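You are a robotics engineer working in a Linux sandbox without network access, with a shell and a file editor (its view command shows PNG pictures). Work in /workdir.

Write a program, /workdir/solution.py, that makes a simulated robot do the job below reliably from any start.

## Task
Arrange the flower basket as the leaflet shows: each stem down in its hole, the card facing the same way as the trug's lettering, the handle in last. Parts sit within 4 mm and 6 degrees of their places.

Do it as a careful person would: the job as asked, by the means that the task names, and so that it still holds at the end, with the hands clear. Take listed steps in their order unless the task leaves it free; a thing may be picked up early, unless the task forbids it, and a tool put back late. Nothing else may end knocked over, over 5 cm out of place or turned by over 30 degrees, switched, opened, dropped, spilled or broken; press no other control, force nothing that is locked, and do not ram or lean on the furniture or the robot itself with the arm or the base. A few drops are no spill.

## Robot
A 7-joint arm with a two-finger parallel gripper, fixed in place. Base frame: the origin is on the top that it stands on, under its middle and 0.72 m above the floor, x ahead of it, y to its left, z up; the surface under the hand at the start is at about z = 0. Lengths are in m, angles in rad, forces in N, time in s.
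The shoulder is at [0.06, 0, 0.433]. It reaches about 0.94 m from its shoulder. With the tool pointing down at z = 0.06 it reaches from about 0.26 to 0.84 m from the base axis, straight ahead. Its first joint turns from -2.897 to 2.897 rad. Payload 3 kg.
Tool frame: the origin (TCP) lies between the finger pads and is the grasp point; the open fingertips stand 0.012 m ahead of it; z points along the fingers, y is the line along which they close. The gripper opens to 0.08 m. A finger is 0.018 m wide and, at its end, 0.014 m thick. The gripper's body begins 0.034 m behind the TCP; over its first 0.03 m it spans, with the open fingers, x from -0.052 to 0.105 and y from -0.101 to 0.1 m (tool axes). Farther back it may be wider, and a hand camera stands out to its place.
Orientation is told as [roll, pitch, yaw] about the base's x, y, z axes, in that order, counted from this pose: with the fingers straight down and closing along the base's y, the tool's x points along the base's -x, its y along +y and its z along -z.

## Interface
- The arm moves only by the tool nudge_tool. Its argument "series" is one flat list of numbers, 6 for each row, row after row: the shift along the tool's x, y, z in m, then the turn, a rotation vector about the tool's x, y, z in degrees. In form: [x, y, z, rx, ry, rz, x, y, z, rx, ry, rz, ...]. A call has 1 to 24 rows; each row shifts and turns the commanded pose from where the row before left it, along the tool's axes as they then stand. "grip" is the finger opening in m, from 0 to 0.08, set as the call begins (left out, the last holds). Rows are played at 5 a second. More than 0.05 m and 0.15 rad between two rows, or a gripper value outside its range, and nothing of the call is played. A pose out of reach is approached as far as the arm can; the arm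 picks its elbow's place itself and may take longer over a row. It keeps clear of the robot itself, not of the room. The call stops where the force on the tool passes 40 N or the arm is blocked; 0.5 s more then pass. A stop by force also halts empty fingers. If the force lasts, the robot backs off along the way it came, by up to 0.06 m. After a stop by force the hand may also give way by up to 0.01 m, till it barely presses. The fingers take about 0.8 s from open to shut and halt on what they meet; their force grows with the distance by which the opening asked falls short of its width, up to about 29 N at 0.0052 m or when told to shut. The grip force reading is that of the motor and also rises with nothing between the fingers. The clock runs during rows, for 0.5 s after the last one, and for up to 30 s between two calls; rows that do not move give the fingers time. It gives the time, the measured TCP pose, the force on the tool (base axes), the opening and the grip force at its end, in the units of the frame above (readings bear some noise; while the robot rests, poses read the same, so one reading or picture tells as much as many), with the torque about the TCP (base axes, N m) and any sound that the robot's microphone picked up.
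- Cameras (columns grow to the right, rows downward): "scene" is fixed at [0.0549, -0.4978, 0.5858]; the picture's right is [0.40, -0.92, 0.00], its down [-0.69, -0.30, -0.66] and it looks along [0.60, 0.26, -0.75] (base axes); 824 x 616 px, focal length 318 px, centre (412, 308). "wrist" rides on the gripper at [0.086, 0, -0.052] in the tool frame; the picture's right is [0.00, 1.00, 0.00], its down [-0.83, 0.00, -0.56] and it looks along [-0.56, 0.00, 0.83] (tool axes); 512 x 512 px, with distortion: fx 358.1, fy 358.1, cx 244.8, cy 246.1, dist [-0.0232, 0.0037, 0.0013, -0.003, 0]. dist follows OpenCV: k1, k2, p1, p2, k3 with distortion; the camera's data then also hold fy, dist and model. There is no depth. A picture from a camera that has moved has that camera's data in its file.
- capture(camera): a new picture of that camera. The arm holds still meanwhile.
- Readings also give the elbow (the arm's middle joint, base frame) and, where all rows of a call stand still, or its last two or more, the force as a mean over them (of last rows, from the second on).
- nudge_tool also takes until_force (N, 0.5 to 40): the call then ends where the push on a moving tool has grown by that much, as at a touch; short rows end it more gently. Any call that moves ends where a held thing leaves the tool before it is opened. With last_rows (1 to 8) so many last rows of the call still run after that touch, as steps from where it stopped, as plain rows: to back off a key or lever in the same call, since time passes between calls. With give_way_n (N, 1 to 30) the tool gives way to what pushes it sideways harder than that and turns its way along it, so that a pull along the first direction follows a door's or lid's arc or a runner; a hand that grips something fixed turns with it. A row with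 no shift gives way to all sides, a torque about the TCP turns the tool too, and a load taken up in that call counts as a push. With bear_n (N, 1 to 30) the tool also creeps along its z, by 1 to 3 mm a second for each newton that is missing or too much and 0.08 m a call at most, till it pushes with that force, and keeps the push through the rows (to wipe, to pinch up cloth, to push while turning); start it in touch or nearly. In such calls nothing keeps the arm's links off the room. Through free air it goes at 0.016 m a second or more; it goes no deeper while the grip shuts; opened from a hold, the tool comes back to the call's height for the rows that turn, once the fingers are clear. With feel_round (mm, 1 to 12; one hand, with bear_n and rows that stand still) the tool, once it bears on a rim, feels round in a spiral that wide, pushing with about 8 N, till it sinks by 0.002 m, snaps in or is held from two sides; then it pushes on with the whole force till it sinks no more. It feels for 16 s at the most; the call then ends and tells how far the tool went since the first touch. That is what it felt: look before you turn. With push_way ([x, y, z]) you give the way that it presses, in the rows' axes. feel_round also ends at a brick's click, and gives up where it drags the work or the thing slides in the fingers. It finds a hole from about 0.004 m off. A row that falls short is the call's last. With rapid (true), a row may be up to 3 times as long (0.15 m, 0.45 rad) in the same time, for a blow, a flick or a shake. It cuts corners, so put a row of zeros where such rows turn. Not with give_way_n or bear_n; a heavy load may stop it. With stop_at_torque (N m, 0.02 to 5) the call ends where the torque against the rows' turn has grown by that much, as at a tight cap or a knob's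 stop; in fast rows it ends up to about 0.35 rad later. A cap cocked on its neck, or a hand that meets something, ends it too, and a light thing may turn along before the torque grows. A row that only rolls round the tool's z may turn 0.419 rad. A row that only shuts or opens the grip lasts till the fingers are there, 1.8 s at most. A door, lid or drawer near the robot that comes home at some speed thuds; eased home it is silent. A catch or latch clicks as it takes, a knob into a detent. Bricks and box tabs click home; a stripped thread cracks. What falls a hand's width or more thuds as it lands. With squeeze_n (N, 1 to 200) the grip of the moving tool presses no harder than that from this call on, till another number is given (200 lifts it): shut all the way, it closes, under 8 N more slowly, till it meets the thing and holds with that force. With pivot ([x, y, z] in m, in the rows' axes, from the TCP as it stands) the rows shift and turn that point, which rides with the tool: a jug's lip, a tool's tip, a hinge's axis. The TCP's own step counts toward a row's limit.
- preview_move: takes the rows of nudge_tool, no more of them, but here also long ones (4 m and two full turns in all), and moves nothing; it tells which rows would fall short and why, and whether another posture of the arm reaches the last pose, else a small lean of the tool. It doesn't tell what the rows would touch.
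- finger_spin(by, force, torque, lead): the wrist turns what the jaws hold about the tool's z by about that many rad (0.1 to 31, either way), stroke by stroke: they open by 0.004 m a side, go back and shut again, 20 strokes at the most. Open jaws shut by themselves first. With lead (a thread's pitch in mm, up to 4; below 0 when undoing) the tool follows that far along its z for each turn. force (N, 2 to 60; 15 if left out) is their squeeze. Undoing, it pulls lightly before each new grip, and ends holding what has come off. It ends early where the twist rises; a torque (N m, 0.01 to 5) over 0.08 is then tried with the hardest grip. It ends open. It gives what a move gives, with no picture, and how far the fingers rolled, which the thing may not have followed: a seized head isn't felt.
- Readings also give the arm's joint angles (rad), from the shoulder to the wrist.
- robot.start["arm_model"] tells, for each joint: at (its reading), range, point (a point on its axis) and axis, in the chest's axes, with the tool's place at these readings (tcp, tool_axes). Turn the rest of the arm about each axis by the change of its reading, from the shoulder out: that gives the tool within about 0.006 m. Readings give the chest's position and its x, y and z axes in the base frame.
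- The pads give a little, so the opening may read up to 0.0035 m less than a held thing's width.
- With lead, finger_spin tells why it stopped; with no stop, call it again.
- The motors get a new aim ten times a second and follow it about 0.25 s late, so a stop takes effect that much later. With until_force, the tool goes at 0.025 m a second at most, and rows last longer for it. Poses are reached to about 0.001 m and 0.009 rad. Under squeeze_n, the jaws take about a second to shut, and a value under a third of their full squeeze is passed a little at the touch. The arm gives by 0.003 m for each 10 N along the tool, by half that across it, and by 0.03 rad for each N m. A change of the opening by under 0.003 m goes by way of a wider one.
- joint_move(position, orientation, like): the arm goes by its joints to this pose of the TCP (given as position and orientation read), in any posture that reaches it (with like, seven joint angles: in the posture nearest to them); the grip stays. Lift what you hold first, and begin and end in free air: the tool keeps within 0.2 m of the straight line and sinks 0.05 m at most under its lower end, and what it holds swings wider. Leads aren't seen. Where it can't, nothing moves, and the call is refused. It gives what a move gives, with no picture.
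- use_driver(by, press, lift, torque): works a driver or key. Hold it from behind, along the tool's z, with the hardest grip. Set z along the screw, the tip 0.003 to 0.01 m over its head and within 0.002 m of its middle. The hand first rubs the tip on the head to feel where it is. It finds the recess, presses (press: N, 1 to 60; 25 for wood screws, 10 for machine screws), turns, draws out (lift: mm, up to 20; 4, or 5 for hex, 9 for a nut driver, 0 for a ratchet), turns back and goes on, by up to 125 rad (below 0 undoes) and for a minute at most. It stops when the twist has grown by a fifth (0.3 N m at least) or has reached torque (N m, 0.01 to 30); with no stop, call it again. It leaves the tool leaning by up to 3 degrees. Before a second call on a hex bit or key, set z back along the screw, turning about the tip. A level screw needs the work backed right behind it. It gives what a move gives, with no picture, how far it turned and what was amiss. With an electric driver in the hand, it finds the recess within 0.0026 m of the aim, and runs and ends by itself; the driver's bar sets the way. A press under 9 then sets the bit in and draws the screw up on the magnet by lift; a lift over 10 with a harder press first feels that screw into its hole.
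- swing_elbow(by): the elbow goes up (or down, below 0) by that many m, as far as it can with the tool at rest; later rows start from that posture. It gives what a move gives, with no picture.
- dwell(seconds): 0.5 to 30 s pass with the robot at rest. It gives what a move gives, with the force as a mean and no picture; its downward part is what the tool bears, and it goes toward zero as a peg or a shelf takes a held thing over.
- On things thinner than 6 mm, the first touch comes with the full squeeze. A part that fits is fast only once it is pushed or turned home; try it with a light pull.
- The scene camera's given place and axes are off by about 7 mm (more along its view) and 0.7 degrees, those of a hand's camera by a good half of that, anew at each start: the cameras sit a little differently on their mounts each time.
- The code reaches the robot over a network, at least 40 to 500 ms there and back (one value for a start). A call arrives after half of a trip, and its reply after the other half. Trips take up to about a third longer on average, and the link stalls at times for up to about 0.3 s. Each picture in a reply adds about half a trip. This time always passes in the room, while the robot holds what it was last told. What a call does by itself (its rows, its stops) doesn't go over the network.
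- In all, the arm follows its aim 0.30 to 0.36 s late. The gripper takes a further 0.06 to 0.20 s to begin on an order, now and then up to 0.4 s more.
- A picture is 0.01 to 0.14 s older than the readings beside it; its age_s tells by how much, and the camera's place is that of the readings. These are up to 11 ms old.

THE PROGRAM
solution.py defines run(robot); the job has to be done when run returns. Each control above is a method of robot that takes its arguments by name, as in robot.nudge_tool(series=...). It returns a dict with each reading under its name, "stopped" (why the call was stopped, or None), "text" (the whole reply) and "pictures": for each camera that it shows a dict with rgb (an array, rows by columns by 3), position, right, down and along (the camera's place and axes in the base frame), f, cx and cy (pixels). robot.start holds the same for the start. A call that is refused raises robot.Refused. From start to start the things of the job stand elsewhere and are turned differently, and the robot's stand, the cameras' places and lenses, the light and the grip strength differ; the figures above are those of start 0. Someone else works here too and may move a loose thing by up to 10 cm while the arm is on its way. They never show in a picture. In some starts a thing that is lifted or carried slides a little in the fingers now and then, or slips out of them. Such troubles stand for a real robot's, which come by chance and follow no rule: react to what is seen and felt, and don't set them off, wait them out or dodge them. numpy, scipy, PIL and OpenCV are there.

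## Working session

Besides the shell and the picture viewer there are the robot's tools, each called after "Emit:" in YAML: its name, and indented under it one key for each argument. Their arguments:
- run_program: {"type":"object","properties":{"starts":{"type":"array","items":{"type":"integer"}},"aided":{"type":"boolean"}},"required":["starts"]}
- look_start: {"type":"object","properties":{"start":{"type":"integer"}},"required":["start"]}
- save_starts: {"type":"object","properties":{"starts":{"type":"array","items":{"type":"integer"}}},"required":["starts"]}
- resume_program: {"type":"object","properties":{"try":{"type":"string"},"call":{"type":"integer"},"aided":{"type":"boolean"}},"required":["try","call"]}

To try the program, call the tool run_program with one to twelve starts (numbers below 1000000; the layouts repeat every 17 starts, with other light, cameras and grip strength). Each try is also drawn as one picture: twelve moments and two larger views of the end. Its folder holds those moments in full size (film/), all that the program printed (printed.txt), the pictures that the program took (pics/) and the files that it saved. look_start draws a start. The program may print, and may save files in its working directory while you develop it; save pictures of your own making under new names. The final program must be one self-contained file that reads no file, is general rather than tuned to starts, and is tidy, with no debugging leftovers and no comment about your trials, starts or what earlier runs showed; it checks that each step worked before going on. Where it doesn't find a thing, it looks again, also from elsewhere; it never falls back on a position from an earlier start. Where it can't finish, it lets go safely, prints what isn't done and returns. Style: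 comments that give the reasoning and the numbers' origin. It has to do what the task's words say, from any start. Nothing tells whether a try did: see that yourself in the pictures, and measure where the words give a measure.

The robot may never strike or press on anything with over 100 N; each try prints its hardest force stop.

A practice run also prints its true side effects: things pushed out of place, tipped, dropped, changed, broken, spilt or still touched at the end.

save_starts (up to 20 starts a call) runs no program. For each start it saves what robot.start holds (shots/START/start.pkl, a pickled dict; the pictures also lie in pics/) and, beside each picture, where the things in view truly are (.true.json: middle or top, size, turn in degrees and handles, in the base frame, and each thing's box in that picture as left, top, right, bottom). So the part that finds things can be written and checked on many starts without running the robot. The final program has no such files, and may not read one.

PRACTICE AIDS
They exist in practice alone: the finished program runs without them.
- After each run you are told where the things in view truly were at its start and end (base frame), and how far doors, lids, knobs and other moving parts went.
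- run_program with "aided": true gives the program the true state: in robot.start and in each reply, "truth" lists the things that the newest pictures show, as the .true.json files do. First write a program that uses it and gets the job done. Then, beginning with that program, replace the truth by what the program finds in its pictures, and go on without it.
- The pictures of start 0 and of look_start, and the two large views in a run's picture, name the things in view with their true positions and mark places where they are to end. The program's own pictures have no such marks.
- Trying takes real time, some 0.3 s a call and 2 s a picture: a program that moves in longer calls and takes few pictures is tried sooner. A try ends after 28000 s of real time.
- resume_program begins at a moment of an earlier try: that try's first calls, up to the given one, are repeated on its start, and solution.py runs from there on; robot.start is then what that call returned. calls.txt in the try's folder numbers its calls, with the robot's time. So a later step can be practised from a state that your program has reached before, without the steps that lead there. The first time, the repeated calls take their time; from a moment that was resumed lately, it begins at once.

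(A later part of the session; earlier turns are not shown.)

```bash
cd /workdir && cat parts/90_hand.py
```

```text
# ---------------------------------------------------------------------------------------------
# The hand: picking up, setting in and laying down.
# ---------------------------------------------------------------------------------------------

TOUCH = 4  # N: well over the force reading's noise of 1 N, and harmless to foam and wire


class Feeler:
    """Works out where a hole is from the heights at which a tip lands round it: on the chamfer it
    lands the deeper the nearer it is. Offsets are along and across the way in which a held thing
    can slide between the pads; the camera measures that way to 2.5 mm, the other to 1 mm."""

    STEP = 0.0004

    def __init__(self, slot):
        self.slot = slot
        self.x, self.y, self.z = np.meshgrid(*(np.arange(-count, count + 1) * self.STEP for count in (25, 12, 15)),
                                             indexing="ij")
        self.odds = (1 + ((self.x / 0.0025) ** 2 + (self.y / 0.001) ** 2 + (self.z / 0.002) ** 2) / 4) ** -3

    def best(self):
        """The offset at which the tip is most likely to go in."""
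        odds = ndimage.gaussian_filter(self.odds.sum(2), 0.6 * self.slot.play / self.STEP, mode="constant")
        at = np.unravel_index(odds.argmax(), odds.shape)
        return np.array([self.x[at][0], self.y[at][0]])

    def landed(self, offset, depth):
        off = np.hypot(self.x - offset[0], self.y - offset[1])
        misfit = (np.maximum(self.slot.chamfer - off, 0) + self.z - depth) / 0.0005
        self.odds *= (0.03 + ramp(off, self.slot.play, 0.001)) * (1 + misfit ** 2 / 4) ** -2.5


class Hand:
    """Handles one thing at a time, and raises a Mishap where a step is not as it should be."""

    def __init__(self, arm, eyes, world):
        self.arm, self.eyes, self.world = arm, eyes, world
        self.hold = self.grasp = None  # grasp: the tool's pose in the held thing's frame
        self.gripped = 0.0             # the width that the fingers read when they took it
        self.doubted = np.zeros(6)     # the two ends of the last thing that seemed to have moved

    def _carry(self, thing, grasp):
        self.world.held, self.grasp = thing, grasp
        own = inverse(grasp) if thing else None
        self.arm.load = Thing(thing.kind, own).balls(np.eye(4)) if thing else NO_BALLS
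        self.eyes.held = [carry(own, part.points) for part in thing.kind.parts] if thing else []

    def keep(self):
        """Makes sure that the held thing is still between the fingers."""
        if self.world.held and "left the tool" in (self.arm.stopped or ""):
            self.arm.grip(0)  # from a gentle squeeze they would be slow to show it
        if self.world.held and self.arm.width < 0.3 * self.gripped:
            name = self.world.held.kind.name
            self._carry(None, None)
            raise Mishap(f"the {name} slipped out", self.arm.tool[:3, 3])

    def _go(self, joints, stops):
        """Goes to the first of some stops, if need be by way of a higher place; tells whether it could."""
        arm, obstacles = self.arm, self.world.obstacles()
        for _ in range(2):
            arrived = arm.go(joints, stops, obstacles, 6)
            self.keep()
            if arrived:
                return True
            arm.withdraw(obstacles, 0.2)
            self.keep()
        return False

    # -- Picking up ----------------------------------------------------------------------------

    def _check(self, thing):
        """Makes sure that a thing has not been moved. One picture may mislead, so it is overruled
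        if a search has since found the thing at the same place again."""
        ends = np.append(thing.frame[:3, 3], thing.anchor)
        if not self.world.stays(thing, [self.eyes.snap()]) and norm(ends - self.doubted) > 0.005:
            self.doubted = ends
            self.world.things.remove(thing)
            raise Mishap(f"the {thing.kind.name} is no longer where it was", thing.anchor)

    def pick(self, thing, hold, move):
        arm, world, name = self.arm, self.world, thing.kind.name
        arm.withdraw(world.obstacles())
        arm.grip(hold.opening)
        if not self._go(move.joints, move.stops):
            raise Mishap(f"the arm found no way to the {name}")
        planned = thing.frame
        self._check(thing)
        before, at, after = thing.frame @ inverse(planned) @ np.array(move.stops)
        self.eyes.pictures.clear()
        if arm.line(before, shifted(at, 0.2 * (before - at)[:3, 3]), step=0.005, rest=0, until_force=TOUCH):
            arm.line(at, step=0.0025, until_force=TOUCH)
        reached = gap_between(at, arm.tool)[0] < 0.004
        if reached and lies_flat(thing):
            arm.bear(TOUCH / 2)
        off = inverse(at) @ arm.tool
        note("reached", thing, np.round(1000 * off[:3, 3], 1), arm.force)
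        # The pads give by up to 3.5 mm, and a chenille head squeezes to under half its width. A
        # brick or a card that is taken askew may stay so.
        widest = hold.width + (0.01 if hold.rough and thing.kind not in FLOWERS else 0.003)
        if not reached or not 0.2 * hold.width < arm.grip(0, hold.squeeze) < widest:
            note("no grip", arm.width)
            arm.grip(hold.opening)
            arm.line(before, step=0.01)
            world.things.remove(thing)
            raise Mishap(f"the fingers did not get the {name}", thing.anchor)
        note("gripped", arm.width, hold.width)
        world.things.remove(thing)
        self.hold, self.gripped = hold, arm.width
        self._carry(thing, hold.tool @ pose(off[:3, 3] * (1, 0, 1)))  # the fingers centre it
        free = arm.line(shifted(arm.aim, (after - at)[:3, 3]), step=0.004, until_force=3 * TOUCH)
        self.keep()
        if not free:
            self.let_go(arm.tool @ inverse(self.grasp))
            raise Mishap(f"the {name} did not come free", thing.anchor)
        if hold.squeeze < FULL and thing.kind not in FLOWERS:
            arm.grip(0)
        arm.withdraw(world.obstacles())
        self.keep()

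    def _gauge(self):
        """Takes a picture, and measures in it how the held thing sits; tells whether that is sure."""
        arm, picture = self.arm, self.eyes.shoot()
        thing = Thing(self.world.held.kind, arm.tool @ inverse(self.grasp))
        middles, halves, _ = hand_boxes(arm.width, body=False)
        fingers = Obstacles([Shape(list(zip(arm.tool @ pose(middles), halves)))])
        gauge = {BRICK: gauge_brick, CARD: gauge_rigid, HANDLE: gauge_rigid}.get(thing.kind, gauge_flower)
        pivot = pose(self.hold.point, self.grasp[:3, :3])
        frame, sure = gauge(thing, pivot, picture, fingers)
        change = inverse(thing.frame @ pivot) @ frame @ pivot
        note("gauge", thing, Thing(thing.kind, frame), np.round(1000 * change[:3, 3], 1), np.round(np.degrees(turn_of(change[:3, :3])), 1), arm.width)
        self._carry(self.world.held, inverse(frame) @ arm.tool)
        self.eyes.keep(picture)
        return sure

    # -- Setting down --------------------------------------------------------------------------

    def let_go(self, frame):
        """Opens the fingers just enough, and draws them back; the thing is then taken to be at frame."""
        arm, thing = self.arm, self.world.held
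        arm.grip(self.hold.width + RELEASE)
        self._carry(None, None)
        arm.line(backed(arm.aim, 0.04), step=0.008, until_force=2 * TOUCH)
        thing.frame = frame
        self.world.things.append(thing)
        self.eyes.pictures.clear()

    def _plan(self, goals, costs):
        move = best_setting(self.arm, self.world.held.kind, goals, costs, self.grasp, self.hold.width,
                            self.world.obstacles())
        if move is None:
            raise Mishap(f"there is no room to set the {self.world.held.kind.name} down as it is held")
        return move

    def _show(self, move):
        """Gauges the held thing close to where it is to go, with none of the other things behind
        its lower end and, if that can be, with the trug in view. Tells whether the gauge is sure."""
        arm, hover, kind = self.arm, move.stops[0], self.world.held.kind
        obstacles, screens = self.world.obstacles(), self.world.screens()
        offsets = np.concatenate([length * cone(0, 0.6, 1.1, count=8) for length in (0.04, 0.08, 0.13)])
        tools = shifted(hover, offsets)
        gaps = np.minimum(obstacles.hand_gap(tools, hand_boxes(arm.width)), obstacles.load_gap(tools, arm.load))
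        costs = np.where(gaps > 0.008, 4 * norm(offsets) + 20 * np.maximum(0.03 - gaps, 0), np.inf)
        probes = lattice(0, 0, np.linspace(-0.015, 0.03, 10)) if kind in STEMS else kind.marks[-1][1]
        trug = carry(self.world.one(TRUG).frame, TRUG.marks[0][1])
        for index in np.flatnonzero(np.isfinite(costs)):
            points, eye = carry(tools[index] @ inverse(self.grasp), probes), carry(tools[index], self.eyes.mount[:3, 3])
            behind = points + np.geomspace(0.01, 0.5, 30)[:, None, None] * unit(points - eye)
            costs[index] += 3 * (screens.point_gap(behind).min(0) < 0.005).mean() \
                - (2 if kind is BRICK else 0.5) * self.eyes.in_view(tools[index], trug)
        for index in cheapest(costs)[:8]:
            joints = arm.follows(move.joints, [hover, tools[index]], obstacles)
            if joints is not None:
                self._go(joints, [tools[index]] + move.stops * (arm.follows(joints, [tools[index], *move.stops], obstacles) is not None))
                break
        self.eyes.pictures.clear()
        return self._gauge()

    def set_in(self, basket, slot):
        """Brings the held thing over a slot, feels it in, and lets go. If the basket seems to have
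        moved, or the thing does not go in, it takes a closer look and tries again."""
        for attempt in range(3):
            if attempt:
                self.world.review(basket.goal(slot)[:3, 3])
                self.keep()
            sure = self._show(self._plan(*basket.goals(slot)))
            move = self._plan(*basket.goals(slot))
            if not self._go(move.joints, move.stops):
                continue
            own = inverse(basket.goal(slot)) @ move.stops[1] @ inverse(self.grasp)
            self.eyes.snap()
            if (basket.stays(self.eyes.pictures) or attempt) and self._feel_in(slot, basket.goal(slot) @ own, own[2, 3], sure):
                return self.let_go(basket.goal(slot) @ shifted(own, -own[2, 3] * UP))
        raise Mishap(f"the {slot.kind.name} did not go into its place")

    def _feel_in(self, slot, goal, short, sure):
        """Lowers the held thing to a goal that is short of home; tells whether it went in. Where
        it lands on the rim, it is lifted and tried where the hole is then likeliest. A tip that
        the camera is not sure of may miss the brick altogether, so it must touch the hole's bottom."""
        arm, feeler, tip = self.arm, Feeler(slot), inverse(self.grasp)[:3, 3]
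        along, mouth = across(arm.tool[:3, 1])[0], goal[:3, 3] + (slot.depth - short) * UP
        axes = np.array([along, np.cross(UP, along), -UP])
        clear, probing = 0.005, not sure and short < 0.001
        for _ in range(6):
            above = shifted(goal @ self.grasp, feeler.best() @ axes[:2] + (slot.depth - short + clear) * UP)
            if arm.line(above, step=0.005, until_force=slot.push):
                arm.trim(above, tip)
                note("above", Thing(slot.kind, arm.tool @ inverse(self.grasp)))
                for way, step, rest in ((clear + 0.006, 0.001, 0), (slot.depth - short - 0.006, 0.002, 1), (0.007, 0.001, 1))[:2 + probing]:
                    if not arm.shift(-way * UP, step=step, rest=rest, until_force=slot.push):
                        break
            self.keep()
            *offset, depth = axes @ (carry(arm.tool, tip) - mouth)
            note("felt", Thing(slot.kind, arm.tool @ inverse(self.grasp)), np.round(1000 * np.array(offset), 1), "depth", 1000 * depth, "of", slot.depth - short, arm.force, probing, bool(arm.stopped))
            # The height in the fingers is good to about 3 mm. A stem that misses the brick may land
            # on the trug's rim, 8 mm short of a hole's depth.
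            if depth > slot.depth - short - (0.005 if slot.kind in STEMS else 0.008) and (arm.stopped or not probing):
                return True
            # A stem that binds halfway drops home once it is let go; pulled, it would lift the brick.
            if slot.kind in STEMS and sure and depth > 0.012:
                return True
            if not -0.008 < depth < 0.009:
                break  # it is not on a chamfer: it has turned in the fingers, or something is in the way
            feeler.landed(offset, depth)
            clear = max(0.003, 0.003 - depth)
            arm.shift((clear + depth) * UP, step=0.005, rest=0)
        arm.shift(max(mouth[2] + 0.02 - carry(arm.tool, tip)[2], 0.005) * UP, step=0.005)
        return False

    def put_down(self, goals, costs):
        """Sets the held thing on the table at the best of some goals, and finds how it came to rest."""
        arm, world, thing = self.arm, self.world, self.world.held
        move = self._plan(goals, costs)
        if not self._go(move.joints, move.stops):
            raise Mishap(f"the arm found no way to put the {thing.kind.name} down")
        if arm.line(shifted(move.stops[1], 0.008 * UP), step=0.005, until_force=TOUCH):
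            arm.line(move.stops[1], step=0.001, until_force=TOUCH)
        self.keep()
        self.let_go(move.stops[1] @ inverse(self.grasp))
        if not world.confirm(thing):
            world.things.remove(thing)
            raise Mishap(f"the {thing.kind.name} is not where it was put", thing.anchor)
```

View /workdir/runs/028_start88/film.png

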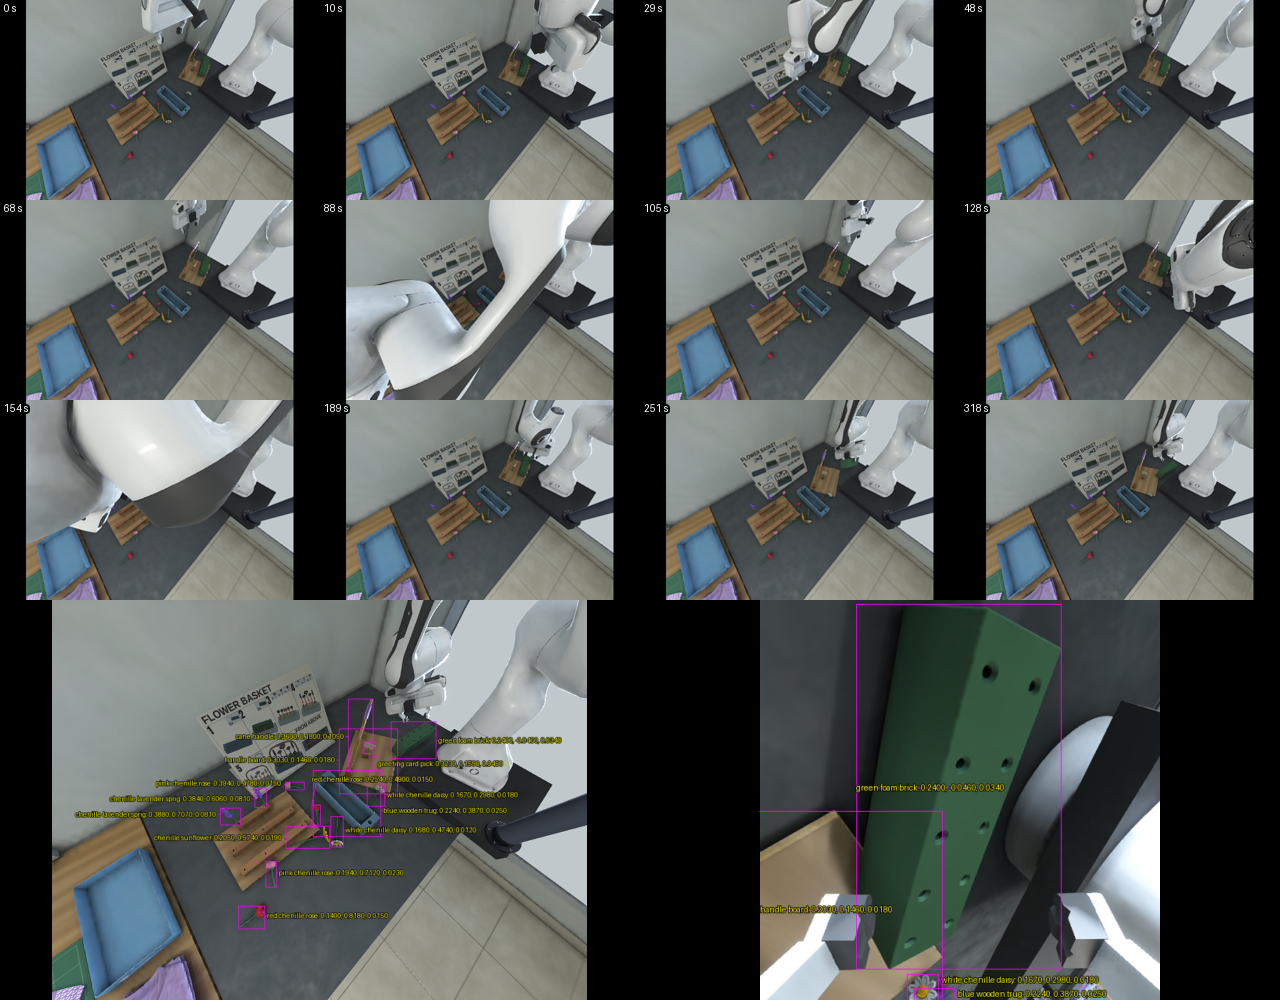

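```bash
cd /workdir && cat dev/lg.sh; grep -n "START" runs/028_start88/log.txt | head -2; awk '/START/{f=1} f' runs/028_start88/log.txt | tr -s ' ' | cut -c1-210 | grep -v "no route" | head -70
```

```text
#!/bin/bash
# condensed log
grep -v "START\|FINAL\|guesses\|sweep\|gauge other" runs/$1/log.txt | sed -E 's/ z\[[^]]*\]//g; s/(stays) <[^>]*> /\1 /; s/(gauge) <[^>]*> /\1 /; s/  +/ /g; s/; the commanded po//; s/stopped nudge_tool stopped in/stop/; s/the force on the tool changed by as much as was asked/touch/' | cut -c1-${2:-200}
92:[85|158|27] START <trug [0.226 0.383 0.025] z[-0. -0.  1.] err[1.  0.1 0. ] dtilt0 dyaw0.2>
93:[85|158|27] START <flower board [0.313 0.658 0.017] z[ 0. -0.  1.] err[0.8 0.1 0. ] dtilt0 dyaw-0.4>
[85|158|27] START <trug [0.226 0.383 0.025] z[-0. -0. 1.] err[1. 0.1 0. ] dtilt0 dyaw0.2>
[85|158|27] START <flower board [0.313 0.658 0.017] z[ 0. -0. 1.] err[0.8 0.1 0. ] dtilt0 dyaw-0.4>
[85|158|27] START <handle board [0.308 0.011 0.018] z[-0. 0. 1.] err[ 0.6 0.1 -0. ] dtilt0 dyaw-0.0>
[85|158|27] START <leaflet [0.564 0.416 0.133] z[-0. -0. 1.] err[8.4 6.1 0. ] dtilt0 dyaw-0.3>
[85|158|27] START <handle [0.374 0.034 0.109] z[0. 0. 1.] err[ 1. 0.3 -0.1] dtilt0 dyaw-0.0>
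[85|158|27] START <card [0.329 0.019 0.045] z[-0.01 0. 1. ] err[ 0.1 -0.4 -0. ] dtilt-2 dyaw-0.1>
[85|158|27] START <brick [ 0.282 -0.062 0.037] z[-0. -0. 1.] err[ 0.5 0.1 -0. ] dtilt0 dyaw-0.2>
[85|158|27] START <sunflower [0.206 0.574 0.019] z[-0.41 -0.9 0.13] err[ 0.7 -0.2 -0.1] dtilt0>
[85|158|27] START <daisy [0.175 0.292 0.017] z[ 0.26 -0.96 0.07] err[ 0.4 -0.1 0.3] dtilt-0>
[85|158|27] START <daisy [0.169 0.475 0.012] z[-0.69 0.7 0.19] err[ 0.7 1.3 -0.2] dtilt0>
[85|158|27] START <red rose [0.254 0.491 0.015] z[ 0.8 -0.6 0. ] err[0.5 0.7 0.1] dtilt-0>
[85|158|27] START <red rose [0.141 0.818 0.015] z[-0.09 -1. 0. ] err[ 0.7 0.4 -0. ] dtilt-0>
[85|158|27] START <pink rose [0.195 0.712 0.023] z[ 0.92 -0.4 0. ] err[ 0.5 0. -0. ] dtilt-0>
[85|158|27] START <pink rose [0.394 0.478 0.015] z[0.79 0.61 0. ] err[ 0.3 -0.1 0.1] dtilt-0>
[85|158|27] START <lavender [0.385 0.606 0.08 ] z[-0.01 -0. 1. ] err[ 0.9 0.3 -0.5] dtilt-0>
[85|158|27] START <lavender [0.389 0.707 0.08 ] z[0. 0.01 1. ] err[ 0.7 0.2 -0.5] dtilt-0>
[85|158|35] PLAN brick in the trug 1.55 <brick [ 0.282 -0.062 0.037] z[-0. -0. 1.] err[ 0.5 0.1 -0. ] dtilt0 dyaw-0.2> 12/w54/z54/o80
[89|180|37] POSTURE off [-0.19 -0. 0.19 0. -0. 0. 0. ]
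[92|190|37] went [5, 'S', 'S', 4] True [ 1.248 0.496 -0.782 2.908 2.258 0.171 -0.604]
[93|190|37] stays <brick [ 0.282 -0.062 0.037] z[-0. -0. 1.] err[ 0.5 0.1 -0. ] dtilt0 dyaw-0.2> <brick [ 0.281 -0.062 0.037] z[-0. -0. 1.] err[-0.4 -0.1 -0. ] dtilt0 dyaw-0.1> 1 0.991 1 0.000977
[95|195|37] reached <brick [ 0.281 -0.062 0.037] z[-0. -0. 1.] err[-0.4 -0.1 -0. ] dtilt0 dyaw-0.1> [-0.3 -0.5 0. ] [-0.4 0.1 0.2]
[96|197|37] gripped 0.0538 0.054
[97|200|40] rows [ 1.3361 0.3421 -0.3179 2.438 0.5505 0.561 -2.6273]
[100|215|40] went [12] False [ 0.838 0.431 -0.757 2.875 0.377 0.579 -2.189]
[101|215|47] gauge brick 0.0111 0.041
[101|215|47] gauge <brick [ 0.244 -0.066 0.083] z[0.48 0.31 0.82] err[ -5.8 -11.5 -12.7] dtilt-6 dyaw-153.4> <brick [ 0.244 -0.066 0.083] z[0.48 0.31 0.82] err[ -5.8 -11.5 -12.7] dtilt-6 dyaw-153.4> [-0. 0. -0.
[101|215|72] sweep [0.22 0.37 0.015] 174 174
[101|215|88] sweep [0.25 0.49 0.015] 84 84
[101|215|103] sweep [0.34 0.34 0.015] 54 54
[101|215|119] sweep [0.1 0.37 0.015] 30 30
[101|215|133] sweep [0.19 0.25 0.015] 10 10
[102|215|143] gauge brick 0.0116 0.0381
[102|215|143] gauge <brick [ 0.244 -0.066 0.083] z[0.48 0.31 0.82] err[ -5.8 -11.5 -12.7] dtilt-6 dyaw-154.4> <brick [ 0.244 -0.066 0.083] z[0.48 0.31 0.82] err[ -5.8 -11.5 -12.7] dtilt-6 dyaw-154.4> [-0. 0. -0
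[102|215|163] sweep [0.22 0.37 0.015] 174 174
[102|215|174] sweep [0.25 0.49 0.015] 84 84
[102|215|187] sweep [0.34 0.34 0.015] 54 54
[102|215|201] sweep [0.1 0.37 0.015] 30 30
[102|215|217] sweep [0.19 0.25 0.015] 10 10
[103|215|228] gauge brick 0.0181 0.0411
[103|215|228] gauge <brick [ 0.244 -0.066 0.083] z[0.48 0.31 0.82] err[ -5.8 -11.5 -12.7] dtilt-5 dyaw-154.4> <brick [ 0.244 -0.066 0.083] z[0.48 0.31 0.82] err[ -5.8 -11.5 -12.7] dtilt-5 dyaw-154.4> [ 0. -0. -
[103|215|238] MISHAP the brick did not go into its place
[103|215|249] MISHAP the arm found no way to put the brick down
[103|215|259] MISHAP the arm found no way to put the brick down
[103|215|270] MISHAP the arm found no way to put the brick down
[103|215|282] MISHAP the arm found no way to put the brick down
[103|215|297] MISHAP the arm found no way to put the brick down
[103|215|309] MISHAP the arm found no way to put the brick down
[103|215|322] MISHAP the arm found no way to put the brick down
[103|215|337] MISHAP the arm found no way to put the brick down
[103|215|352] MISHAP the arm found no way to put the brick down
[103|215|352] Traceback (most recent call last):
 File "solution.py", line 3006, in run
 job.build()
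 ~~~~~~~~~^^
 File "solution.py", line 2900, in build
 raise Trouble("a step failed too often")
<run_path>.Trouble: a step failed too often

[104|314|378] stopped nudge_tool stopped in row 8: the force on the tool changed by as much as was asked; the commanded pos [-0.7, -0.7, 0.0]
[106|318|378] FINAL <trug [0.226 0.383 0.025] z[-0. -0. 1.] err[ 2. -3.9 0. ] dtilt0 dyaw2.2>
[106|318|378] FINAL <flower board [0.313 0.658 0.017] z[ 0. -0. 1.] err[0.8 0.1 0. ] dtilt0 dyaw-0.4>
[106|318|378] FINAL <handle board [0.308 0.011 0.018] z[-0. 0. 1.] FALSE? dtilt0 dyaw-11.0>
[106|318|378] FINAL <leaflet [0.564 0.416 0.133] z[-0. -0. 1.] err[8.4 6.1 0. ] dtilt0 dyaw-0.3>
[106|318|378] FINAL <handle [0.374 0.034 0.109] z[0. 0. 1.] FALSE? dtilt-2 dyaw-11.0>
[106|318|378] FINAL <card [0.329 0.019 0.045] z[-0.01 0. 1. ] FALSE? dtilt-4 dyaw-90.1>
[106|318|378] FINAL <sunflower [0.206 0.574 0.019] z[-0.41 -0.9 0.13] err[ 0.7 -0.2 -0.1] dtilt0>
[106|318|378] FINAL <daisy [0.175 0.292 0.017] z[ 0.26 -0.96 0.07] err[ 8.4 -6.1 -0.7] dtilt-0>
[106|318|378] FINAL <daisy [0.169 0.475 0.012] z[-0.69 0.7 0.19] err[ 0.7 1.3 -0.2] dtilt0>
[106|318|378] FINAL <red rose [0.254 0.491 0.015] z[ 0.8 -0.6 0. ] err[0.5 0.7 0.1] dtilt-0>
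[106|318|378] FINAL <red rose [0.141 0.818 0.015] z[-0.09 -1. 0. ] err[ 0.7 0.4 -0. ] dtilt-0>
```

```bash
cd /workdir && cat parts/30_arm.py
```

```text
# ---------------------------------------------------------------------------------------------
# The arm: its kinematics, ways between poses, and the calls that move it.
# ---------------------------------------------------------------------------------------------

OPEN = 0.08
FULL, GENTLE = 200, 4  # squeezes: all that the motor gives (29 N), and some 100 times a flower's weight
SWING_ROOMS = (0.025, 0.012)  # to leave round a long move: as a rule, and in a tight corner
# Straight moves from a pose: their length, the posture after them, and the poses at their ends.
Way = namedtuple("Way", "length joints stops")


class Chain:
    """Forward and inverse kinematics from the arm model that the robot gives."""

    SPARE = 0.06  # rad to keep from a joint's ends; the model is good to about 0.01 rad
    # The robot refuses joint moves with the elbow folded or the upper arm back farther than this,
    # and, with a load, with the wrist bent less than this.
    FOLDED, BACK, BENT = 2.7, -0.85, 0.2

    def __init__(self, start):
        model = start["arm_model"]
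        chest = pose(start["chest position"], np.transpose(start["chest axes"]))
        self.rest = np.array(model["at"])
        self.low, self.high = np.transpose(model["range"])
        # The easy range keeps off the joints' ends, and off the straight wrist, where two axes line up.
        self.easy = self.low + 0.45, self.high - 0.45
        self.easy[0][5] = 0.35
        self.low[3] = 0.5  # the arm is at full stretch with the elbow at 0.47 rad; past that it would stick
        self.axes = unit(np.array(model["axis"]) @ chest[:3, :3].T)
        self.points = carry(chest, model["point"])
        self.tool = chest @ pose(model["tcp"], np.transpose(model["tool_axes"]))
        self.crosses = np.cross(np.eye(3), self.axes[:, None])
        # Balls round the links, each with the joint it rides on: upper arm, elbow, forearm,
        # wrist. The forearm's flat half and the wrist's cap lie on the right of the arm.
        shoulder, upper, elbow, wrist = self.points[1:5]
        left, along = self.axes[5], self.axes[4]
        self.links = [(2, rod((shoulder + upper) / 2, upper, 0.07)),
                      (3, rod(elbow - 0.05 * self.axes[3], elbow + 0.05 * self.axes[3], 0.07)),
                      (4, rod(wrist - 0.33 * along, wrist - 0.2 * along, 0.065)),
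                      (4, rod(wrist - 0.2 * along - 0.05 * left, wrist - 0.08 * left, 0.045)),
                      (5, rod(wrist - 0.07 * left, wrist, 0.058))]

    def motions(self, joints):
        """How each link has moved from the model's posture: n x 7 poses."""
        angle = (joints - self.rest)[..., None, None]
        rotation = np.eye(3) + np.sin(angle) * self.crosses \
            + (1 - np.cos(angle)) * (self.crosses @ self.crosses)
        result = pose(self.points - (rotation @ self.points[..., None])[..., 0], rotation)
        for joint in range(1, 7):
            result[:, joint] = result[:, joint - 1] @ result[:, joint]
        return result

    def forward(self, joints):
        return self.motions(joints)[:, 6] @ self.tool

    def link_balls(self, joints):
        moved = self.motions(joints)
        middles = np.concatenate([carry(moved[:, j], balls[:, :3]) for j, balls in self.links], 1)
        return middles, np.concatenate([balls[:, 3] for _, balls in self.links])

    def strain(self, joints):
        """A cost that is low for postures with the elbow up and all joints in their easy range."""
        return 6 * norm(joints - np.clip(joints, *self.easy)) ** 2 \
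            + 0.12 * joints[..., 2] ** 2 + 0.04 * joints[..., 4] ** 2 \
            + 4 * np.maximum(0.75 - joints[..., 3], 0) + 2 * np.maximum(self.BACK - joints[..., 1], 0)

    def solve(self, joints, tools, rounds, ease=0.0):
        """Damped least-squares steps toward the tool poses, and whether each got there. With
        ease the elbow also swings to less strain; without, it moves least, as the robot's does.
        A joint that begins nearer to its end than it should be may stay there."""
        low, high = np.minimum(self.low + self.SPARE, joints), np.maximum(self.high - self.SPARE, joints)
        beyond, stuck = (joints < self.low + self.SPARE) | (joints > self.high - self.SPARE), False
        for _ in range(rounds):
            moved = self.motions(joints)
            now = moved[:, 6] @ self.tool
            axes = (moved[..., :3, :3] @ self.axes[..., None])[..., 0]
            points = (moved[..., :3, :3] @ self.points[..., None])[..., 0] + moved[..., :3, 3]
            # Turns count as the shift they cause 0.3 m away.
            columns = np.concatenate([np.cross(axes, now[:, None, :3, 3] - points), 0.3 * axes], -1)
            columns[stuck] = 0
            turn = turn_of(tools[:, :3, :3] @ np.swapaxes(now[:, :3, :3], 1, 2))
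            error = np.concatenate([tools[:, :3, 3] - now[:, :3, 3], 0.3 * turn], -1)
            wish = ease * (3 * (np.clip(joints, *self.easy) - joints) - joints * (0, 0, 0.12, 0, 0.04, 0, 0))
            rows = np.swapaxes(columns, 1, 2)
            damping = (2e-5 + 0.05 * (error ** 2).sum(-1))[:, None, None] * np.eye(6)
            wanted = error[..., None] - rows @ wish[..., None]
            step = wish + (columns @ np.linalg.solve(rows @ columns + damping, wanted))[..., 0]
            step /= np.maximum(np.abs(step).max(-1, keepdims=True) / 0.5, 1)
            joints = np.clip(joints + step, low, high)
            stuck = beyond & ((joints == low) | (joints == high))
        length, angle = gap_between(self.forward(joints), tools)
        return joints, (length < 0.0015) & (angle < 0.01)

    def postures(self, tools, now):
        """Postures for each tool pose, from several first guesses: n x guesses x 7, and which hold."""
        shapes = np.array([(0, 0.2, 0, 2.2, 0, 0.8, 0), (0.6, 0.3, -0.7, 2.2, 1.2, 1.0, 0),
                           (-0.6, 0.3, 0.7, 2.2, -1.2, 1.0, 0), (0.9, 0.6, -1.2, 2.3, -1.3, 0.8, 0),
                           (-0.9, 0.6, 1.2, 2.3, 1.3, 0.8, 0)])
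        wrist = carry(tools, (0.0, 0.0, -0.2)) - self.points[0]
        guess = np.tile(shapes, (len(tools), 1, 1))
        guess[..., 0] += np.arctan2(wrist[:, 1], wrist[:, 0])[:, None]
        guess = np.concatenate([guess, np.tile(now, (len(tools), 1, 1))], 1).reshape(-1, 7)
        goals = np.repeat(tools, len(shapes) + 1, 0)
        # The last joint starts at the roll that fits best, taken within its range.
        left = np.swapaxes(self.forward(guess)[:, :3, :3], 1, 2) @ goals[:, :3, :3]
        roll = guess[:, 6] + np.arctan2(left[:, 1, 0] - left[:, 0, 1], left[:, 0, 0] + left[:, 1, 1])
        middle = (self.low[6] + self.high[6]) / 2
        guess[:, 6] = (roll - middle + np.pi) % (2 * np.pi) - np.pi + middle
        guess = np.clip(guess, self.low + self.SPARE, self.high - self.SPARE)
        joints, _ = self.solve(guess, goals, 22, ease=0.35)
        joints, good = self.solve(joints, goals, 5)
        return joints.reshape(len(tools), -1, 7), good.reshape(len(tools), -1)

    def track(self, joints, way):
        """The postures along a row of close poses, or None if the arm cannot follow it."""
        result, joints = [], joints[None]
        for tool in way:
            after, good = self.solve(joints, tool[None], 3)
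            if not good[0] or np.abs(after - joints).max() > 0.45:
                return None
            joints = after
            result.append(joints[0])
        return np.array(result)


class Arm:
    """The robot, with its last readings and the pose that it was last told."""

    def __init__(self, robot):
        self.robot, self.chain = robot, Chain(robot.start)
        self.load = NO_BALLS  # what the hand holds, in the tool's axes
        self.refused = np.zeros((0, 7))  # the postures between which the robot would not swing
        self.chance = np.random.default_rng(0)
        self._read(robot.start)
        self.aim, self.opening = self.tool, self.width

    def _read(self, reply):
        rotation = Rotation.from_euler("xyz", reply["orientation"]).as_matrix() @ TOOL_DOWN
        self.tool = pose(reply["position"], rotation)
        self.joints = np.array(reply["joint angles"])
        self.width, self.force = reply["grip_width"], np.array(reply["wrist_force"])
        self.stopped = reply["stopped"]

    # -- Calls ---------------------------------------------------------------------------------

    def _play(self, way, rest=1, **options):
        """Plays close poses as rows, then rests; tells whether the tool got there unhindered."""
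        way = np.concatenate([way, np.repeat(way[-1:], rest, 0)])
        for first in range(0, len(way), 24):
            part = way[first:first + 24]
            steps = inverse(np.concatenate([self.aim[None], part[:-1]])) @ part
            rows = np.column_stack([steps[:, :3, 3], np.degrees(turn_of(steps[:, :3, :3]))])
            self._read(self.robot.nudge_tool(series=rows.round(6).ravel().tolist(), **options))
            self.aim = part[-1]
            if self.stopped:
                break
        length, angle = gap_between(self.aim, self.tool)
        if self.stopped or length > 0.006 or angle > 0.04:
            self.aim = self.tool
            return False
        return True

    def line(self, *stops, step=0.035, **options):
        """Goes straight from stop to stop at step m a row (a row lasts 0.2 s)."""
        corners = [self.aim, *stops]
        turn = min(0.13, 4 * step)
        return self._play(np.concatenate([straight(a, b, step, turn)
                                          for a, b in zip(corners, corners[1:])]), **options)

    def shift(self, offset, **options):
        return self.line(shifted(self.aim, offset), **options)

    def trim(self, goal, point):
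        """Brings the tool to goal, as judged at a point that rides with it. Joint friction leaves
        about 0.7 mm after any move, and a full correction overshoots, so it makes 70 % at a time."""
        for _ in range(4):
            at = carry(self.tool, point)
            shift, turn = carry(goal, point) - at, turn_of(goal[:3, :3] @ self.tool[:3, :3].T)
            if norm(shift * (1, 1, 0.5)) < 0.0004 and norm(turn) < 0.004:
                break
            self.line(pose(at + 0.7 * shift, spin(0.7 * turn)) @ pose(-at) @ self.aim)

    def grip(self, opening, squeeze=FULL):
        """Sets the opening and waits for the fingers; returns the width that they then read."""
        self.opening = float(np.clip(opening, 0, OPEN))
        for _ in range(1 if squeeze == FULL else 5):  # they shut slowly for a gentle squeeze
            before = self.width
            self._play(self.aim[None], rest=0, grip=self.opening, squeeze_n=squeeze)
            if abs(self.width - before) < 0.001:
                break
        return self.width

    def bear(self, force):
        """Creeps along the fingers for 2.4 s, till they press with a force."""
        self._play(self.aim[None], rest=11, bear_n=force)
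        self.aim = self.tool

    def swing(self, joints, tool):
        """Goes by the joints to a pose; tells whether it got there in the posture asked."""
        with warnings.catch_warnings(action="ignore"):  # at a pitch of 90 degrees any roll will do
            angles = Rotation.from_matrix(tool[:3, :3] @ TOOL_DOWN).as_euler("xyz")
        try:
            self._read(self.robot.joint_move(position=tool[:3, 3].tolist(),
                                             orientation=angles.tolist(), like=joints.tolist()))
        except self.robot.Refused:
            self.stopped = None
            self.refused = np.vstack([self.refused, self.joints, joints])
            return False
        arrived = not self.stopped and gap_between(tool, self.tool)[0] < 0.006
        self.aim = tool if arrived else self.tool
        return arrived

    # -- Ways ----------------------------------------------------------------------------------

    def body_gap(self, joints, obstacles):
        """What is left between the arm's links and the obstacles, beyond the room they need."""
        middles, radii = self.chain.link_balls(joints)
        others = Obstacles(shape for shape in obstacles.shapes if shape is not STAND)
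        gap = (others.point_gap(middles) - radii).min(1) - ARM_ROOM
        # Only the forearm and the wrist can swing down to the stand.
        far = len(self.chain.links[0][1]) + len(self.chain.links[1][1])
        to_stand = (Obstacles([STAND]).point_gap(middles[:, far:]) - radii[far:]).min(1)
        return np.minimum(gap, to_stand)

    def shuns(self, joints):
        """Whether a posture is no good for a swing to begin or end in."""
        return joints[3] > Chain.FOLDED or joints[1] < Chain.BACK \
            or len(self.load) > 0 and joints[5] < Chain.BENT \
            or (np.abs(self.refused - joints).max(1) < 0.12).any()

    def _gaps(self, tools, joints, obstacles):
        hand = hand_boxes(max(self.opening, self.width))
        return np.minimum.reduce([obstacles.hand_gap(tools, hand), self.body_gap(joints, obstacles),
                                  obstacles.load_gap(tools, self.load)])

    def _straight_way(self, joints, start, end, obstacles, room):
        """The posture after a straight move that keeps room from the obstacles, else None.
        Near an end that is itself closer than that, the move only has to come no closer."""
        way = np.concatenate([start[None], straight(start, end, 0.015, 0.08)])
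        from_start, to_end = (norm(way[:, :3, 3] - each[:3, 3]) for each in (start, end))

        def keeps_off(gaps):
            need = np.minimum(min(gaps[0], 0.001) + 0.06 * from_start, min(gaps[-1], 0.001) + 0.06 * to_end)
            return (gaps >= np.minimum(need.clip(max=max(gaps[0], gaps[-1])) - 0.001, room)).all()

        if not keeps_off(obstacles.hand_gap(way, hand_boxes(max(self.opening, self.width)))) \
                or not keeps_off(obstacles.load_gap(way, self.load)):
            return None
        postures = self.chain.track(joints, way)
        return postures[-1] if postures is not None and keeps_off(self.body_gap(postures, obstacles)) else None

    def _swing_clear(self, start, end, obstacles, room):
        count = int(np.abs(end - start).max() / (2 * room)) + 2  # a link's end goes up to 0.9 m a rad
        postures = np.linspace(start, end, count)
        return all(self._gaps(self.chain.forward(part), part, obstacles).min() > room
                   for part in (postures[len(postures) // 9::len(postures) // 4 + 1], postures))

    def _legs(self, start, end):
        """A swing as legs. The robot refuses one that strays 0.2 m from the line or dips 0.05 m,
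        so those are split."""
        tools = self.chain.forward(np.linspace(start, end, 21))
        places = tools[:, :3, 3]
        if norm(places - np.linspace(places[0], places[-1], 21)).max() < 0.13 \
                and places[:, 2].min() > min(places[0, 2], places[-1, 2]) - 0.03:
            return [(end, tools[-1])]
        return self._legs(start, (start + end) / 2) + self._legs((start + end) / 2, end)

    def holding(self, width, load):
        """The arm as it would be with another opening and load, to plan with."""
        other = copy.copy(self)
        other.opening, other.width, other.load = width, width, load
        return other

    def exits(self, joints, tool, obstacles, room=SWING_ROOMS[0]):
        """Yields the Ways to free air that lie straight from a pose, nearest first. Up is tried
        first, then back, then aslant."""
        inward = unit((self.chain.points[0] - tool[:3, 3]) * (1, 1, 0))
        inward *= np.clip(4 * norm((tool[:3, 3] - self.chain.points[0])[:2]) - 1.8, -0.4, 0.6)
        ways = unit([UP, UP - 0.4 * tool[:3, 2], UP + inward, -tool[:3, 2], *cone(0.6, 1.1, count=8)])
        hand = hand_boxes(max(self.opening, self.width))
        for length in (0.0, 0.07, 0.14, 0.22, 0.32):
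            ends = shifted(tool, length * ways[:None if length else 1])
            ends = ends[np.minimum(obstacles.hand_gap(ends, hand), obstacles.load_gap(ends, self.load)) > room + 0.002]
            for end in ends:
                after = self._straight_way(joints, tool, end, obstacles, 0.008)
                if after is not None and self._gaps(end[None], after[None], obstacles)[0] > room + 0.002:
                    yield Way(length, after, [tool, end] if length else [tool])
                    break

    def _detours(self, obstacles, room):
        """Ways to free air with a bend in them, for where the arm has none that is straight."""
        found = []
        for length, way in itertools.product((0.03, 0.07, 0.14), cone(0, 0.7, 1.5, count=6)):
            bend = shifted(self.aim, length * way)
            joints = self._straight_way(self.joints, self.aim, bend, obstacles, 0.002)
            if joints is not None and len(found) < 3 and self._gaps(bend[None], joints[None], obstacles) \
                    > min(self._gaps(self.aim[None], self.joints[None], obstacles), 0.002) - 0.001:
                found += [Way(length + out.length, out.joints, [self.aim, *out.stops])
                          for out in itertools.islice(self.exits(joints, bend, obstacles, room), 1)]
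        return found

    def lowest(self, tool):
        """The height of the lowest point of the hand and its load at a pose."""
        middles, halves, _ = hand_boxes(max(self.opening, self.width))
        return tool[2, 3] + min((middles @ tool[2, :3] - halves @ np.abs(tool[2, :3])).min(),
                                (self.load[:, :3] @ tool[2, :3] - self.load[:, 3]).min(initial=0))

    def withdraw(self, obstacles, height=0.0):
        """Goes straight out to free air, and on up, if it can, till the hand is well over a height."""
        _, joints, stops = next(self.exits(self.joints, self.aim, obstacles), (0, self.joints, [self.aim]))
        end, lack = stops[-1], height + 0.04 - self.lowest(stops[-1])
        for rise in np.array([1, 0.6, 0.3] if lack > 0.005 and height else []) * lack:
            after = self._straight_way(joints, end, shifted(end, rise * UP), obstacles, 0.012)
            if after is not None and self.chain.strain(after) < self.chain.strain(joints) + 0.4 \
                    and self._gaps(shifted(end, rise * UP)[None], after[None], obstacles)[0] > 0.027:
                stops.append(shifted(end, rise * UP))
                break
        if len(stops) > 1:
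            self.line(*stops[1:], step=0.025)

    def _branches(self, tree, other, obstacles, room):
        """Yields new Ways for a tree of them, roomiest first. Each goes on from the nearest one's
        end toward one of the other tree's ends, or toward a posture with the hand high."""
        ends, theirs = (np.array([way.joints for way in each]) for each in (tree, other))
        aims = np.concatenate([each[self.chance.integers(len(each), size=16)] for each in (ends, theirs)])
        aims[::2, 1:6] = -0.1, 0, 2, 0, 1.2
        aims += self.chance.normal(0, 0.4, aims.shape)
        nearest = norm(aims[:, None] - ends).argmin(1)
        steps = np.clip(aims, self.chain.low + 0.2, self.chain.high - 0.2) - ends[nearest]
        steps *= self.chance.uniform(0.15, 0.7, (len(aims), 1)) / np.abs(steps).max(1, keepdims=True)
        tools = self.chain.forward(ends[nearest] + steps)
        gaps = self._gaps(tools, ends[nearest] + steps, obstacles)
        for index in cheapest(np.where(gaps > room, -gaps, np.inf))[:8]:
            length, joints, stops = tree[nearest[index]]
            after = self._straight_way(joints, stops[-1], tools[index], obstacles, room)
            if after is not None and self._gaps(tools[index][None], after[None], obstacles)[0] > room:
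                yield Way(length + 0.2, after, stops + [tools[index]])

    def _meetings(self, trees, obstacles, room):
        """Yields pairs of Ways, one from each of two trees, with clear air between their ends. When
        the first ones are used up, the trees grow toward each other by turns."""
        pairs = sorted(itertools.product(*trees), key=lambda pair: pair[0].length + pair[1].length)
        for side in (0, 1) * 15 * all(trees):
            yield from ((out, into) for out, into in pairs if self._swing_clear(out.joints, into.joints, obstacles, room))
            new, other = list(self._branches(trees[side], trees[1 - side], obstacles, room)), trees[1 - side]
            trees[side] += new
            pairs = [(way, meets)[::1 - 2 * side] for way in new[:4] for meets in sorted(
                other, key=lambda each: norm(each.joints - way.joints) + 2 * self.shuns(each.joints))[:2]]

    def route(self, joints, tool, obstacles, onward=(), strain=0.3):
        """Legs to a pose, each a posture and the pose to swing to, or None and the poses to go
        straight through; None if there is no way. Without a swing the arm picks its own posture,
        which must add no more than some strain, and serve for the onward poses too."""

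        def serves(stops, room):
            after = self.joints
            for start, end in zip(stops, stops[1:]):
                after = self._straight_way(after, start, end, obstacles, room)
                if after is None:
                    return False
            note("rows", after)
            return self.chain.strain(after) < self.chain.strain(joints) + strain \
                and self.follows(after, [tool, *onward], obstacles) is not None

        length, angle = gap_between(self.aim, tool)
        if length < 0.35 and angle < 1.7 and serves([self.aim, tool], 0.012):
            return [(None, [tool])]
        for room in SWING_ROOMS:
            trees = [list(self.exits(*each, obstacles, room)) for each in ((self.joints, self.aim), (joints, tool))]
            trees[0], tries = trees[0] or self._detours(obstacles, room), 12
            for out, into in self._meetings(trees, obstacles, room):
                if not self.shuns(out.joints) and not self.shuns(into.joints) \
                        and self.follows(into.joints, [*into.stops[::-1], *onward], obstacles) is not None:
                    legs = self._legs(out.joints, into.joints)[:-1] + [(into.joints, into.stops[-1])]
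                    return [(None, out.stops[1:]), *legs, (None, into.stops[-2::-1])]
                count = int(np.abs(into.joints - out.joints).max() / 0.3) + 2
                stops = [*out.stops, *self.chain.forward(np.linspace(out.joints, into.joints, count))[1:-1], *into.stops[::-1]]
                tries -= 1
                if tries >= 0 and serves(stops, 0.008):
                    return [(None, stops[1:])]
        return None

    def follows(self, joints, stops, obstacles):
        """The posture after going straight through some stops with the links clear, else None."""
        way = [stops[0][None]] + [straight(a, b, 0.02, 0.1) for a, b in zip(stops, stops[1:])]
        postures = self.chain.track(joints, np.concatenate(way))
        return postures[-1] if postures is not None and self.body_gap(postures, obstacles).min() > 0 else None

    def go(self, joints, stops, obstacles, attempts):
        """Goes to the first of some stops, in a posture from which it can follow the rest; tells
        whether it got there. The robot refuses a swing that comes near anything, itself too, by a
        measure of its own; another way is then sought. A stop ends the move."""
        for attempt in range(attempts):
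            legs = self.route(joints, stops[0], obstacles, stops[1:], strain=0.3 + 0.5 * attempt)
            if legs is None:
                note("no route", self.joints, joints)
                if attempt:
                    break
                continue
            arrived = all(not to or self.line(*to) if posture is None else self.swing(posture, to) for posture, to in legs)
            note("went", [len(to) if p is None else "S" for p, to in legs], arrived, self.joints)
            if arrived and self.follows(self.joints, stops, obstacles) is not None:
                return True
            if self.stopped:
                break
        return False

    def reachable(self, tools, obstacles, effort=0.1):
        """For each pose the best posture and its cost (infinite where there is none)."""
        joints, good = self.chain.postures(tools, self.joints)
        cost = self.chain.strain(joints) + effort * np.abs(joints - self.joints).max(-1)
        gap = np.full(good.shape, -1.0)
        gap[good] = self.body_gap(joints[good], obstacles)
        cost = np.where(gap > 0, cost + 20 * np.maximum(0.02 - gap, 0), np.inf)
        best = cost.argmin(1)
        return joints[np.arange(len(tools)), best], cost.min(1)

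    def go_to_any(self, tools, costs, obstacles, height):
        """Goes to the cheapest of some poses that is clear, within reach and over a height, if
        there is one. It keeps over that height on the way too, unless it cannot rise to it."""
        wider = Obstacles(obstacles.shapes + [slab(height)])
        self.withdraw(obstacles, height)
        on_the_way = wider if self.lowest(self.aim) > height + 0.03 else obstacles
        gap = np.minimum(wider.hand_gap(tools, hand_boxes(max(self.opening, self.width))),
                         wider.load_gap(tools, self.load))
        costs = np.where(gap > 0.015, costs + 10 * np.maximum(0.03 - gap, 0), np.inf)
        order = cheapest(costs)

        def choices():
            for first in range(0, min(len(order), 400), 80):
                batch = order[first:first + 80]
                joints, strain = self.reachable(tools[batch], wider)
                yield from ((joints[best], tools[batch[best]]) for best in cheapest(costs[batch] + strain)[:2])

        return any(self.go(joints, [tool], on_the_way, 2) for joints, tool in itertools.islice(choices(), 3))
```

```bash
cd /workdir && ls runs/028_start88; grep -n "" runs/028_start88/calls.txt | sed -n '86,112p' | cut -c1-220; cat dev/x_log.py
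```

```text
calls.txt
end.pkl
film
film.png
log.txt
pics
printed.txt
solution.py
world.pkl
86:86 167.8 s nudge_tool
87:87 174.8 s nudge_tool
88:88 177.7 s nudge_tool
89:89 180.4 s joint_move
90:90 183.2 s joint_move
91:91 188.7 s nudge_tool
92:92 189.8 s nudge_tool
93:93 189.9 s capture
94:94 193.0 s nudge_tool
95:95 194.9 s nudge_tool
96:96 196.8 s nudge_tool
97:97 199.9 s nudge_tool
98:98 205.7 s nudge_tool
99:99 211.2 s nudge_tool
100:100 215.1 s nudge_tool
101:101 221.3 s capture
102:102 251.4 s capture
103:103 281.5 s capture
104:104 313.6 s nudge_tool
105:105 315.0 s nudge_tool
106:106 317.5 s nudge_tool


# ---- development only ----
import pickle as _pickle, time as _time, traceback as _tb
np.set_printoptions(suppress=True,precision=4,linewidth=200)
_LOG=open('log.txt','w'); _S=dict(t=0.0,truth=[],calls=0,pics=[],cap=2300)
_MID={'trug':(0,0,.025),'brick':(0,0,.029),'flower board':(0,0,.017),'handle board':(0,0,.018),'leaflet':(0,.0965,.133),'handle':(0,0,.101),'card':(0,0,.037),'red rose':(0,0,.036),'pink rose':(0,0,.036),'daisy':(0,0,.054),'sunflower':(0,0,.071),'lavender':(0,0,.0725)}
_KEY={'handle':'cane','red rose':'red ch','pink rose':'pink ch','daisy':'daisy','sunflower':'sunfl','lavender':'lavender'}
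def _vs(th):
    n=th.kind.name; c=carry(th.frame,_MID[n]); L=[t for t in _S['truth'] if _KEY.get(n,n) in t['name']]
    s='<%s %s z%s'%(n,np.round(c,3),np.round(th.frame[:3,2],2))
    if L:
        t=min(L,key=lambda t:norm(c-t['centre'])); e=1000*(c-t['centre'])
        s+=' err%s'%np.round(e,1) if norm(e)<40 else ' FALSE?'
        s+=' dtilt%.0f'%(np.degrees(np.arccos(np.clip(th.frame[2,2],-1,1)))-t.get('tilt',0))
        if n in('trug','brick','card','handle','leaflet') or 'board' in n: s+=' dyaw%.1f'%((np.degrees(yaw_of(th.frame))-t['yaw']+180)%360-180)
    return s+'>'
def note(*words):
    def f(w):
        if isinstance(w,Thing): return _vs(w)
        if isinstance(w,(float,np.floating)): return '%.3g'%w
        return str(w)
    print('[%d|%.0f|%.0f]'%(_S['calls'],_S['t'],_time.process_time()),*map(f,words),file=_LOG,flush=True)
class _Spy:
    def __init__(s,robot): s.r=robot; s.Refused=robot.Refused; s.start=robot.start; s._take(robot.start)
    def _take(s,o):
        _S['t']=o.get('time',_S['t']) or _S['t']
        new=o.get('truth') or []
        names=[t['name'] for t in new]
        old=[u for u in _S['truth'] if u['name'] not in names or ('chenille' in u['name'] and 'sunfl' not in u['name'] and names.count(u['name'])<2 and all(t['name']!=u['name'] or norm(np.subtract(t['centre'],u['centre']))>0.004 for t in new))]
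        _S['truth']=list(new)+old[:40]
    def __getattr__(s,name):
        def call(**k):
            _S['calls']+=1
            if _S['t']>_S['cap'] or _time.process_time()>1500: _S['cap']+=40; raise Trouble('dev cap')
            try: o=getattr(s.r,name)(**k)
            except s.r.Refused as e:
                note('REFUSED',name,str(e)[:150],{a:np.round(b,3) for a,b in k.items() if a!='series'}); raise
            s._take(o)
            if name=='joint_move' and np.abs(np.subtract(o['joint angles'],k['like'])).max()>0.15: note('  POSTURE off',np.round(np.subtract(o['joint angles'],k['like']),2))
            if o.get('stopped'): note('  stopped',name,str(o['stopped'])[:90],o.get('wrist_force'))
            if o.get('sound') or 'thud' in o.get('text',''): note('  SOUND',[l for l in o.get('text','').split('\n') if 'thud' in l or 'sound' in l])
            return o
        return call
_snap=Eyes.shoot
def _snap2(self):
    p=_snap(self); p.call=_S['calls']; _S['pics'].append(dict(call=p.call,tool=self.arm.tool,width=self.arm.width,joints=self.arm.joints,truth=_S['truth'],held=self.held)); return p
Eyes.shoot=_snap2
def _dump(world,name):
    _pickle.dump(dict(things=[(t.kind.name,t.frame) for t in world.things],walls=tuple(world.walls),error=world.eyes.wrist.error,balance=world.eyes.wrist.balance,pics=_S['pics'],truth=_S['truth'],joints=world.arm.joints,call=_S['calls']),open(name,'wb'))
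```

```bash
cd /workdir && grep -l "preview" runs/*/calls.txt | head; grep -rl "preview" dev tmp/*.py 2>/dev/null | grep -v x_cache | head; for f in $(grep -l "preview" runs/*/calls.txt | head -2); do grep -i -m6 "short\|posture" $(dirname $f)/printed.txt | cut -c1-700; done
```

```text
runs/005_start4/calls.txt
{'stopped': None, 'text': 'would fall short: row 3 (row 3: joint 2, 4 at its end (1 is at the shoulder); short by 0.002 m and 0.75 rad; no clear posture reaches the last pose from here; it does with the tool turned by [-0.052, 0.262, 0.0] rad about the base axes)', 'would fall short': 'row 3 (row 3: joint 2, 4 at its end (1 is at the shoulder); short by 0.002 m and 0.75 rad; no clear posture reaches the last pose from here; it does with the tool turned by [-0.052, 0.262, 0.0] rad about the base axes)', 'truth': [{'name': 'blue wooden trug', 'centre': [0.554, -0.09, 0.025], 'size': [0.251, 0.075, 0.05], 'yaw': -54.0, 'tilt': 0, 'foot_top_z': [0.0, 0.05]}, {'name': 'green foam brick', 'centre'
would fall short: row 1 (row 1: the arm is stretched; short by 0.185 m and 0.0 rad; no clear posture reaches the last pose from here)
```

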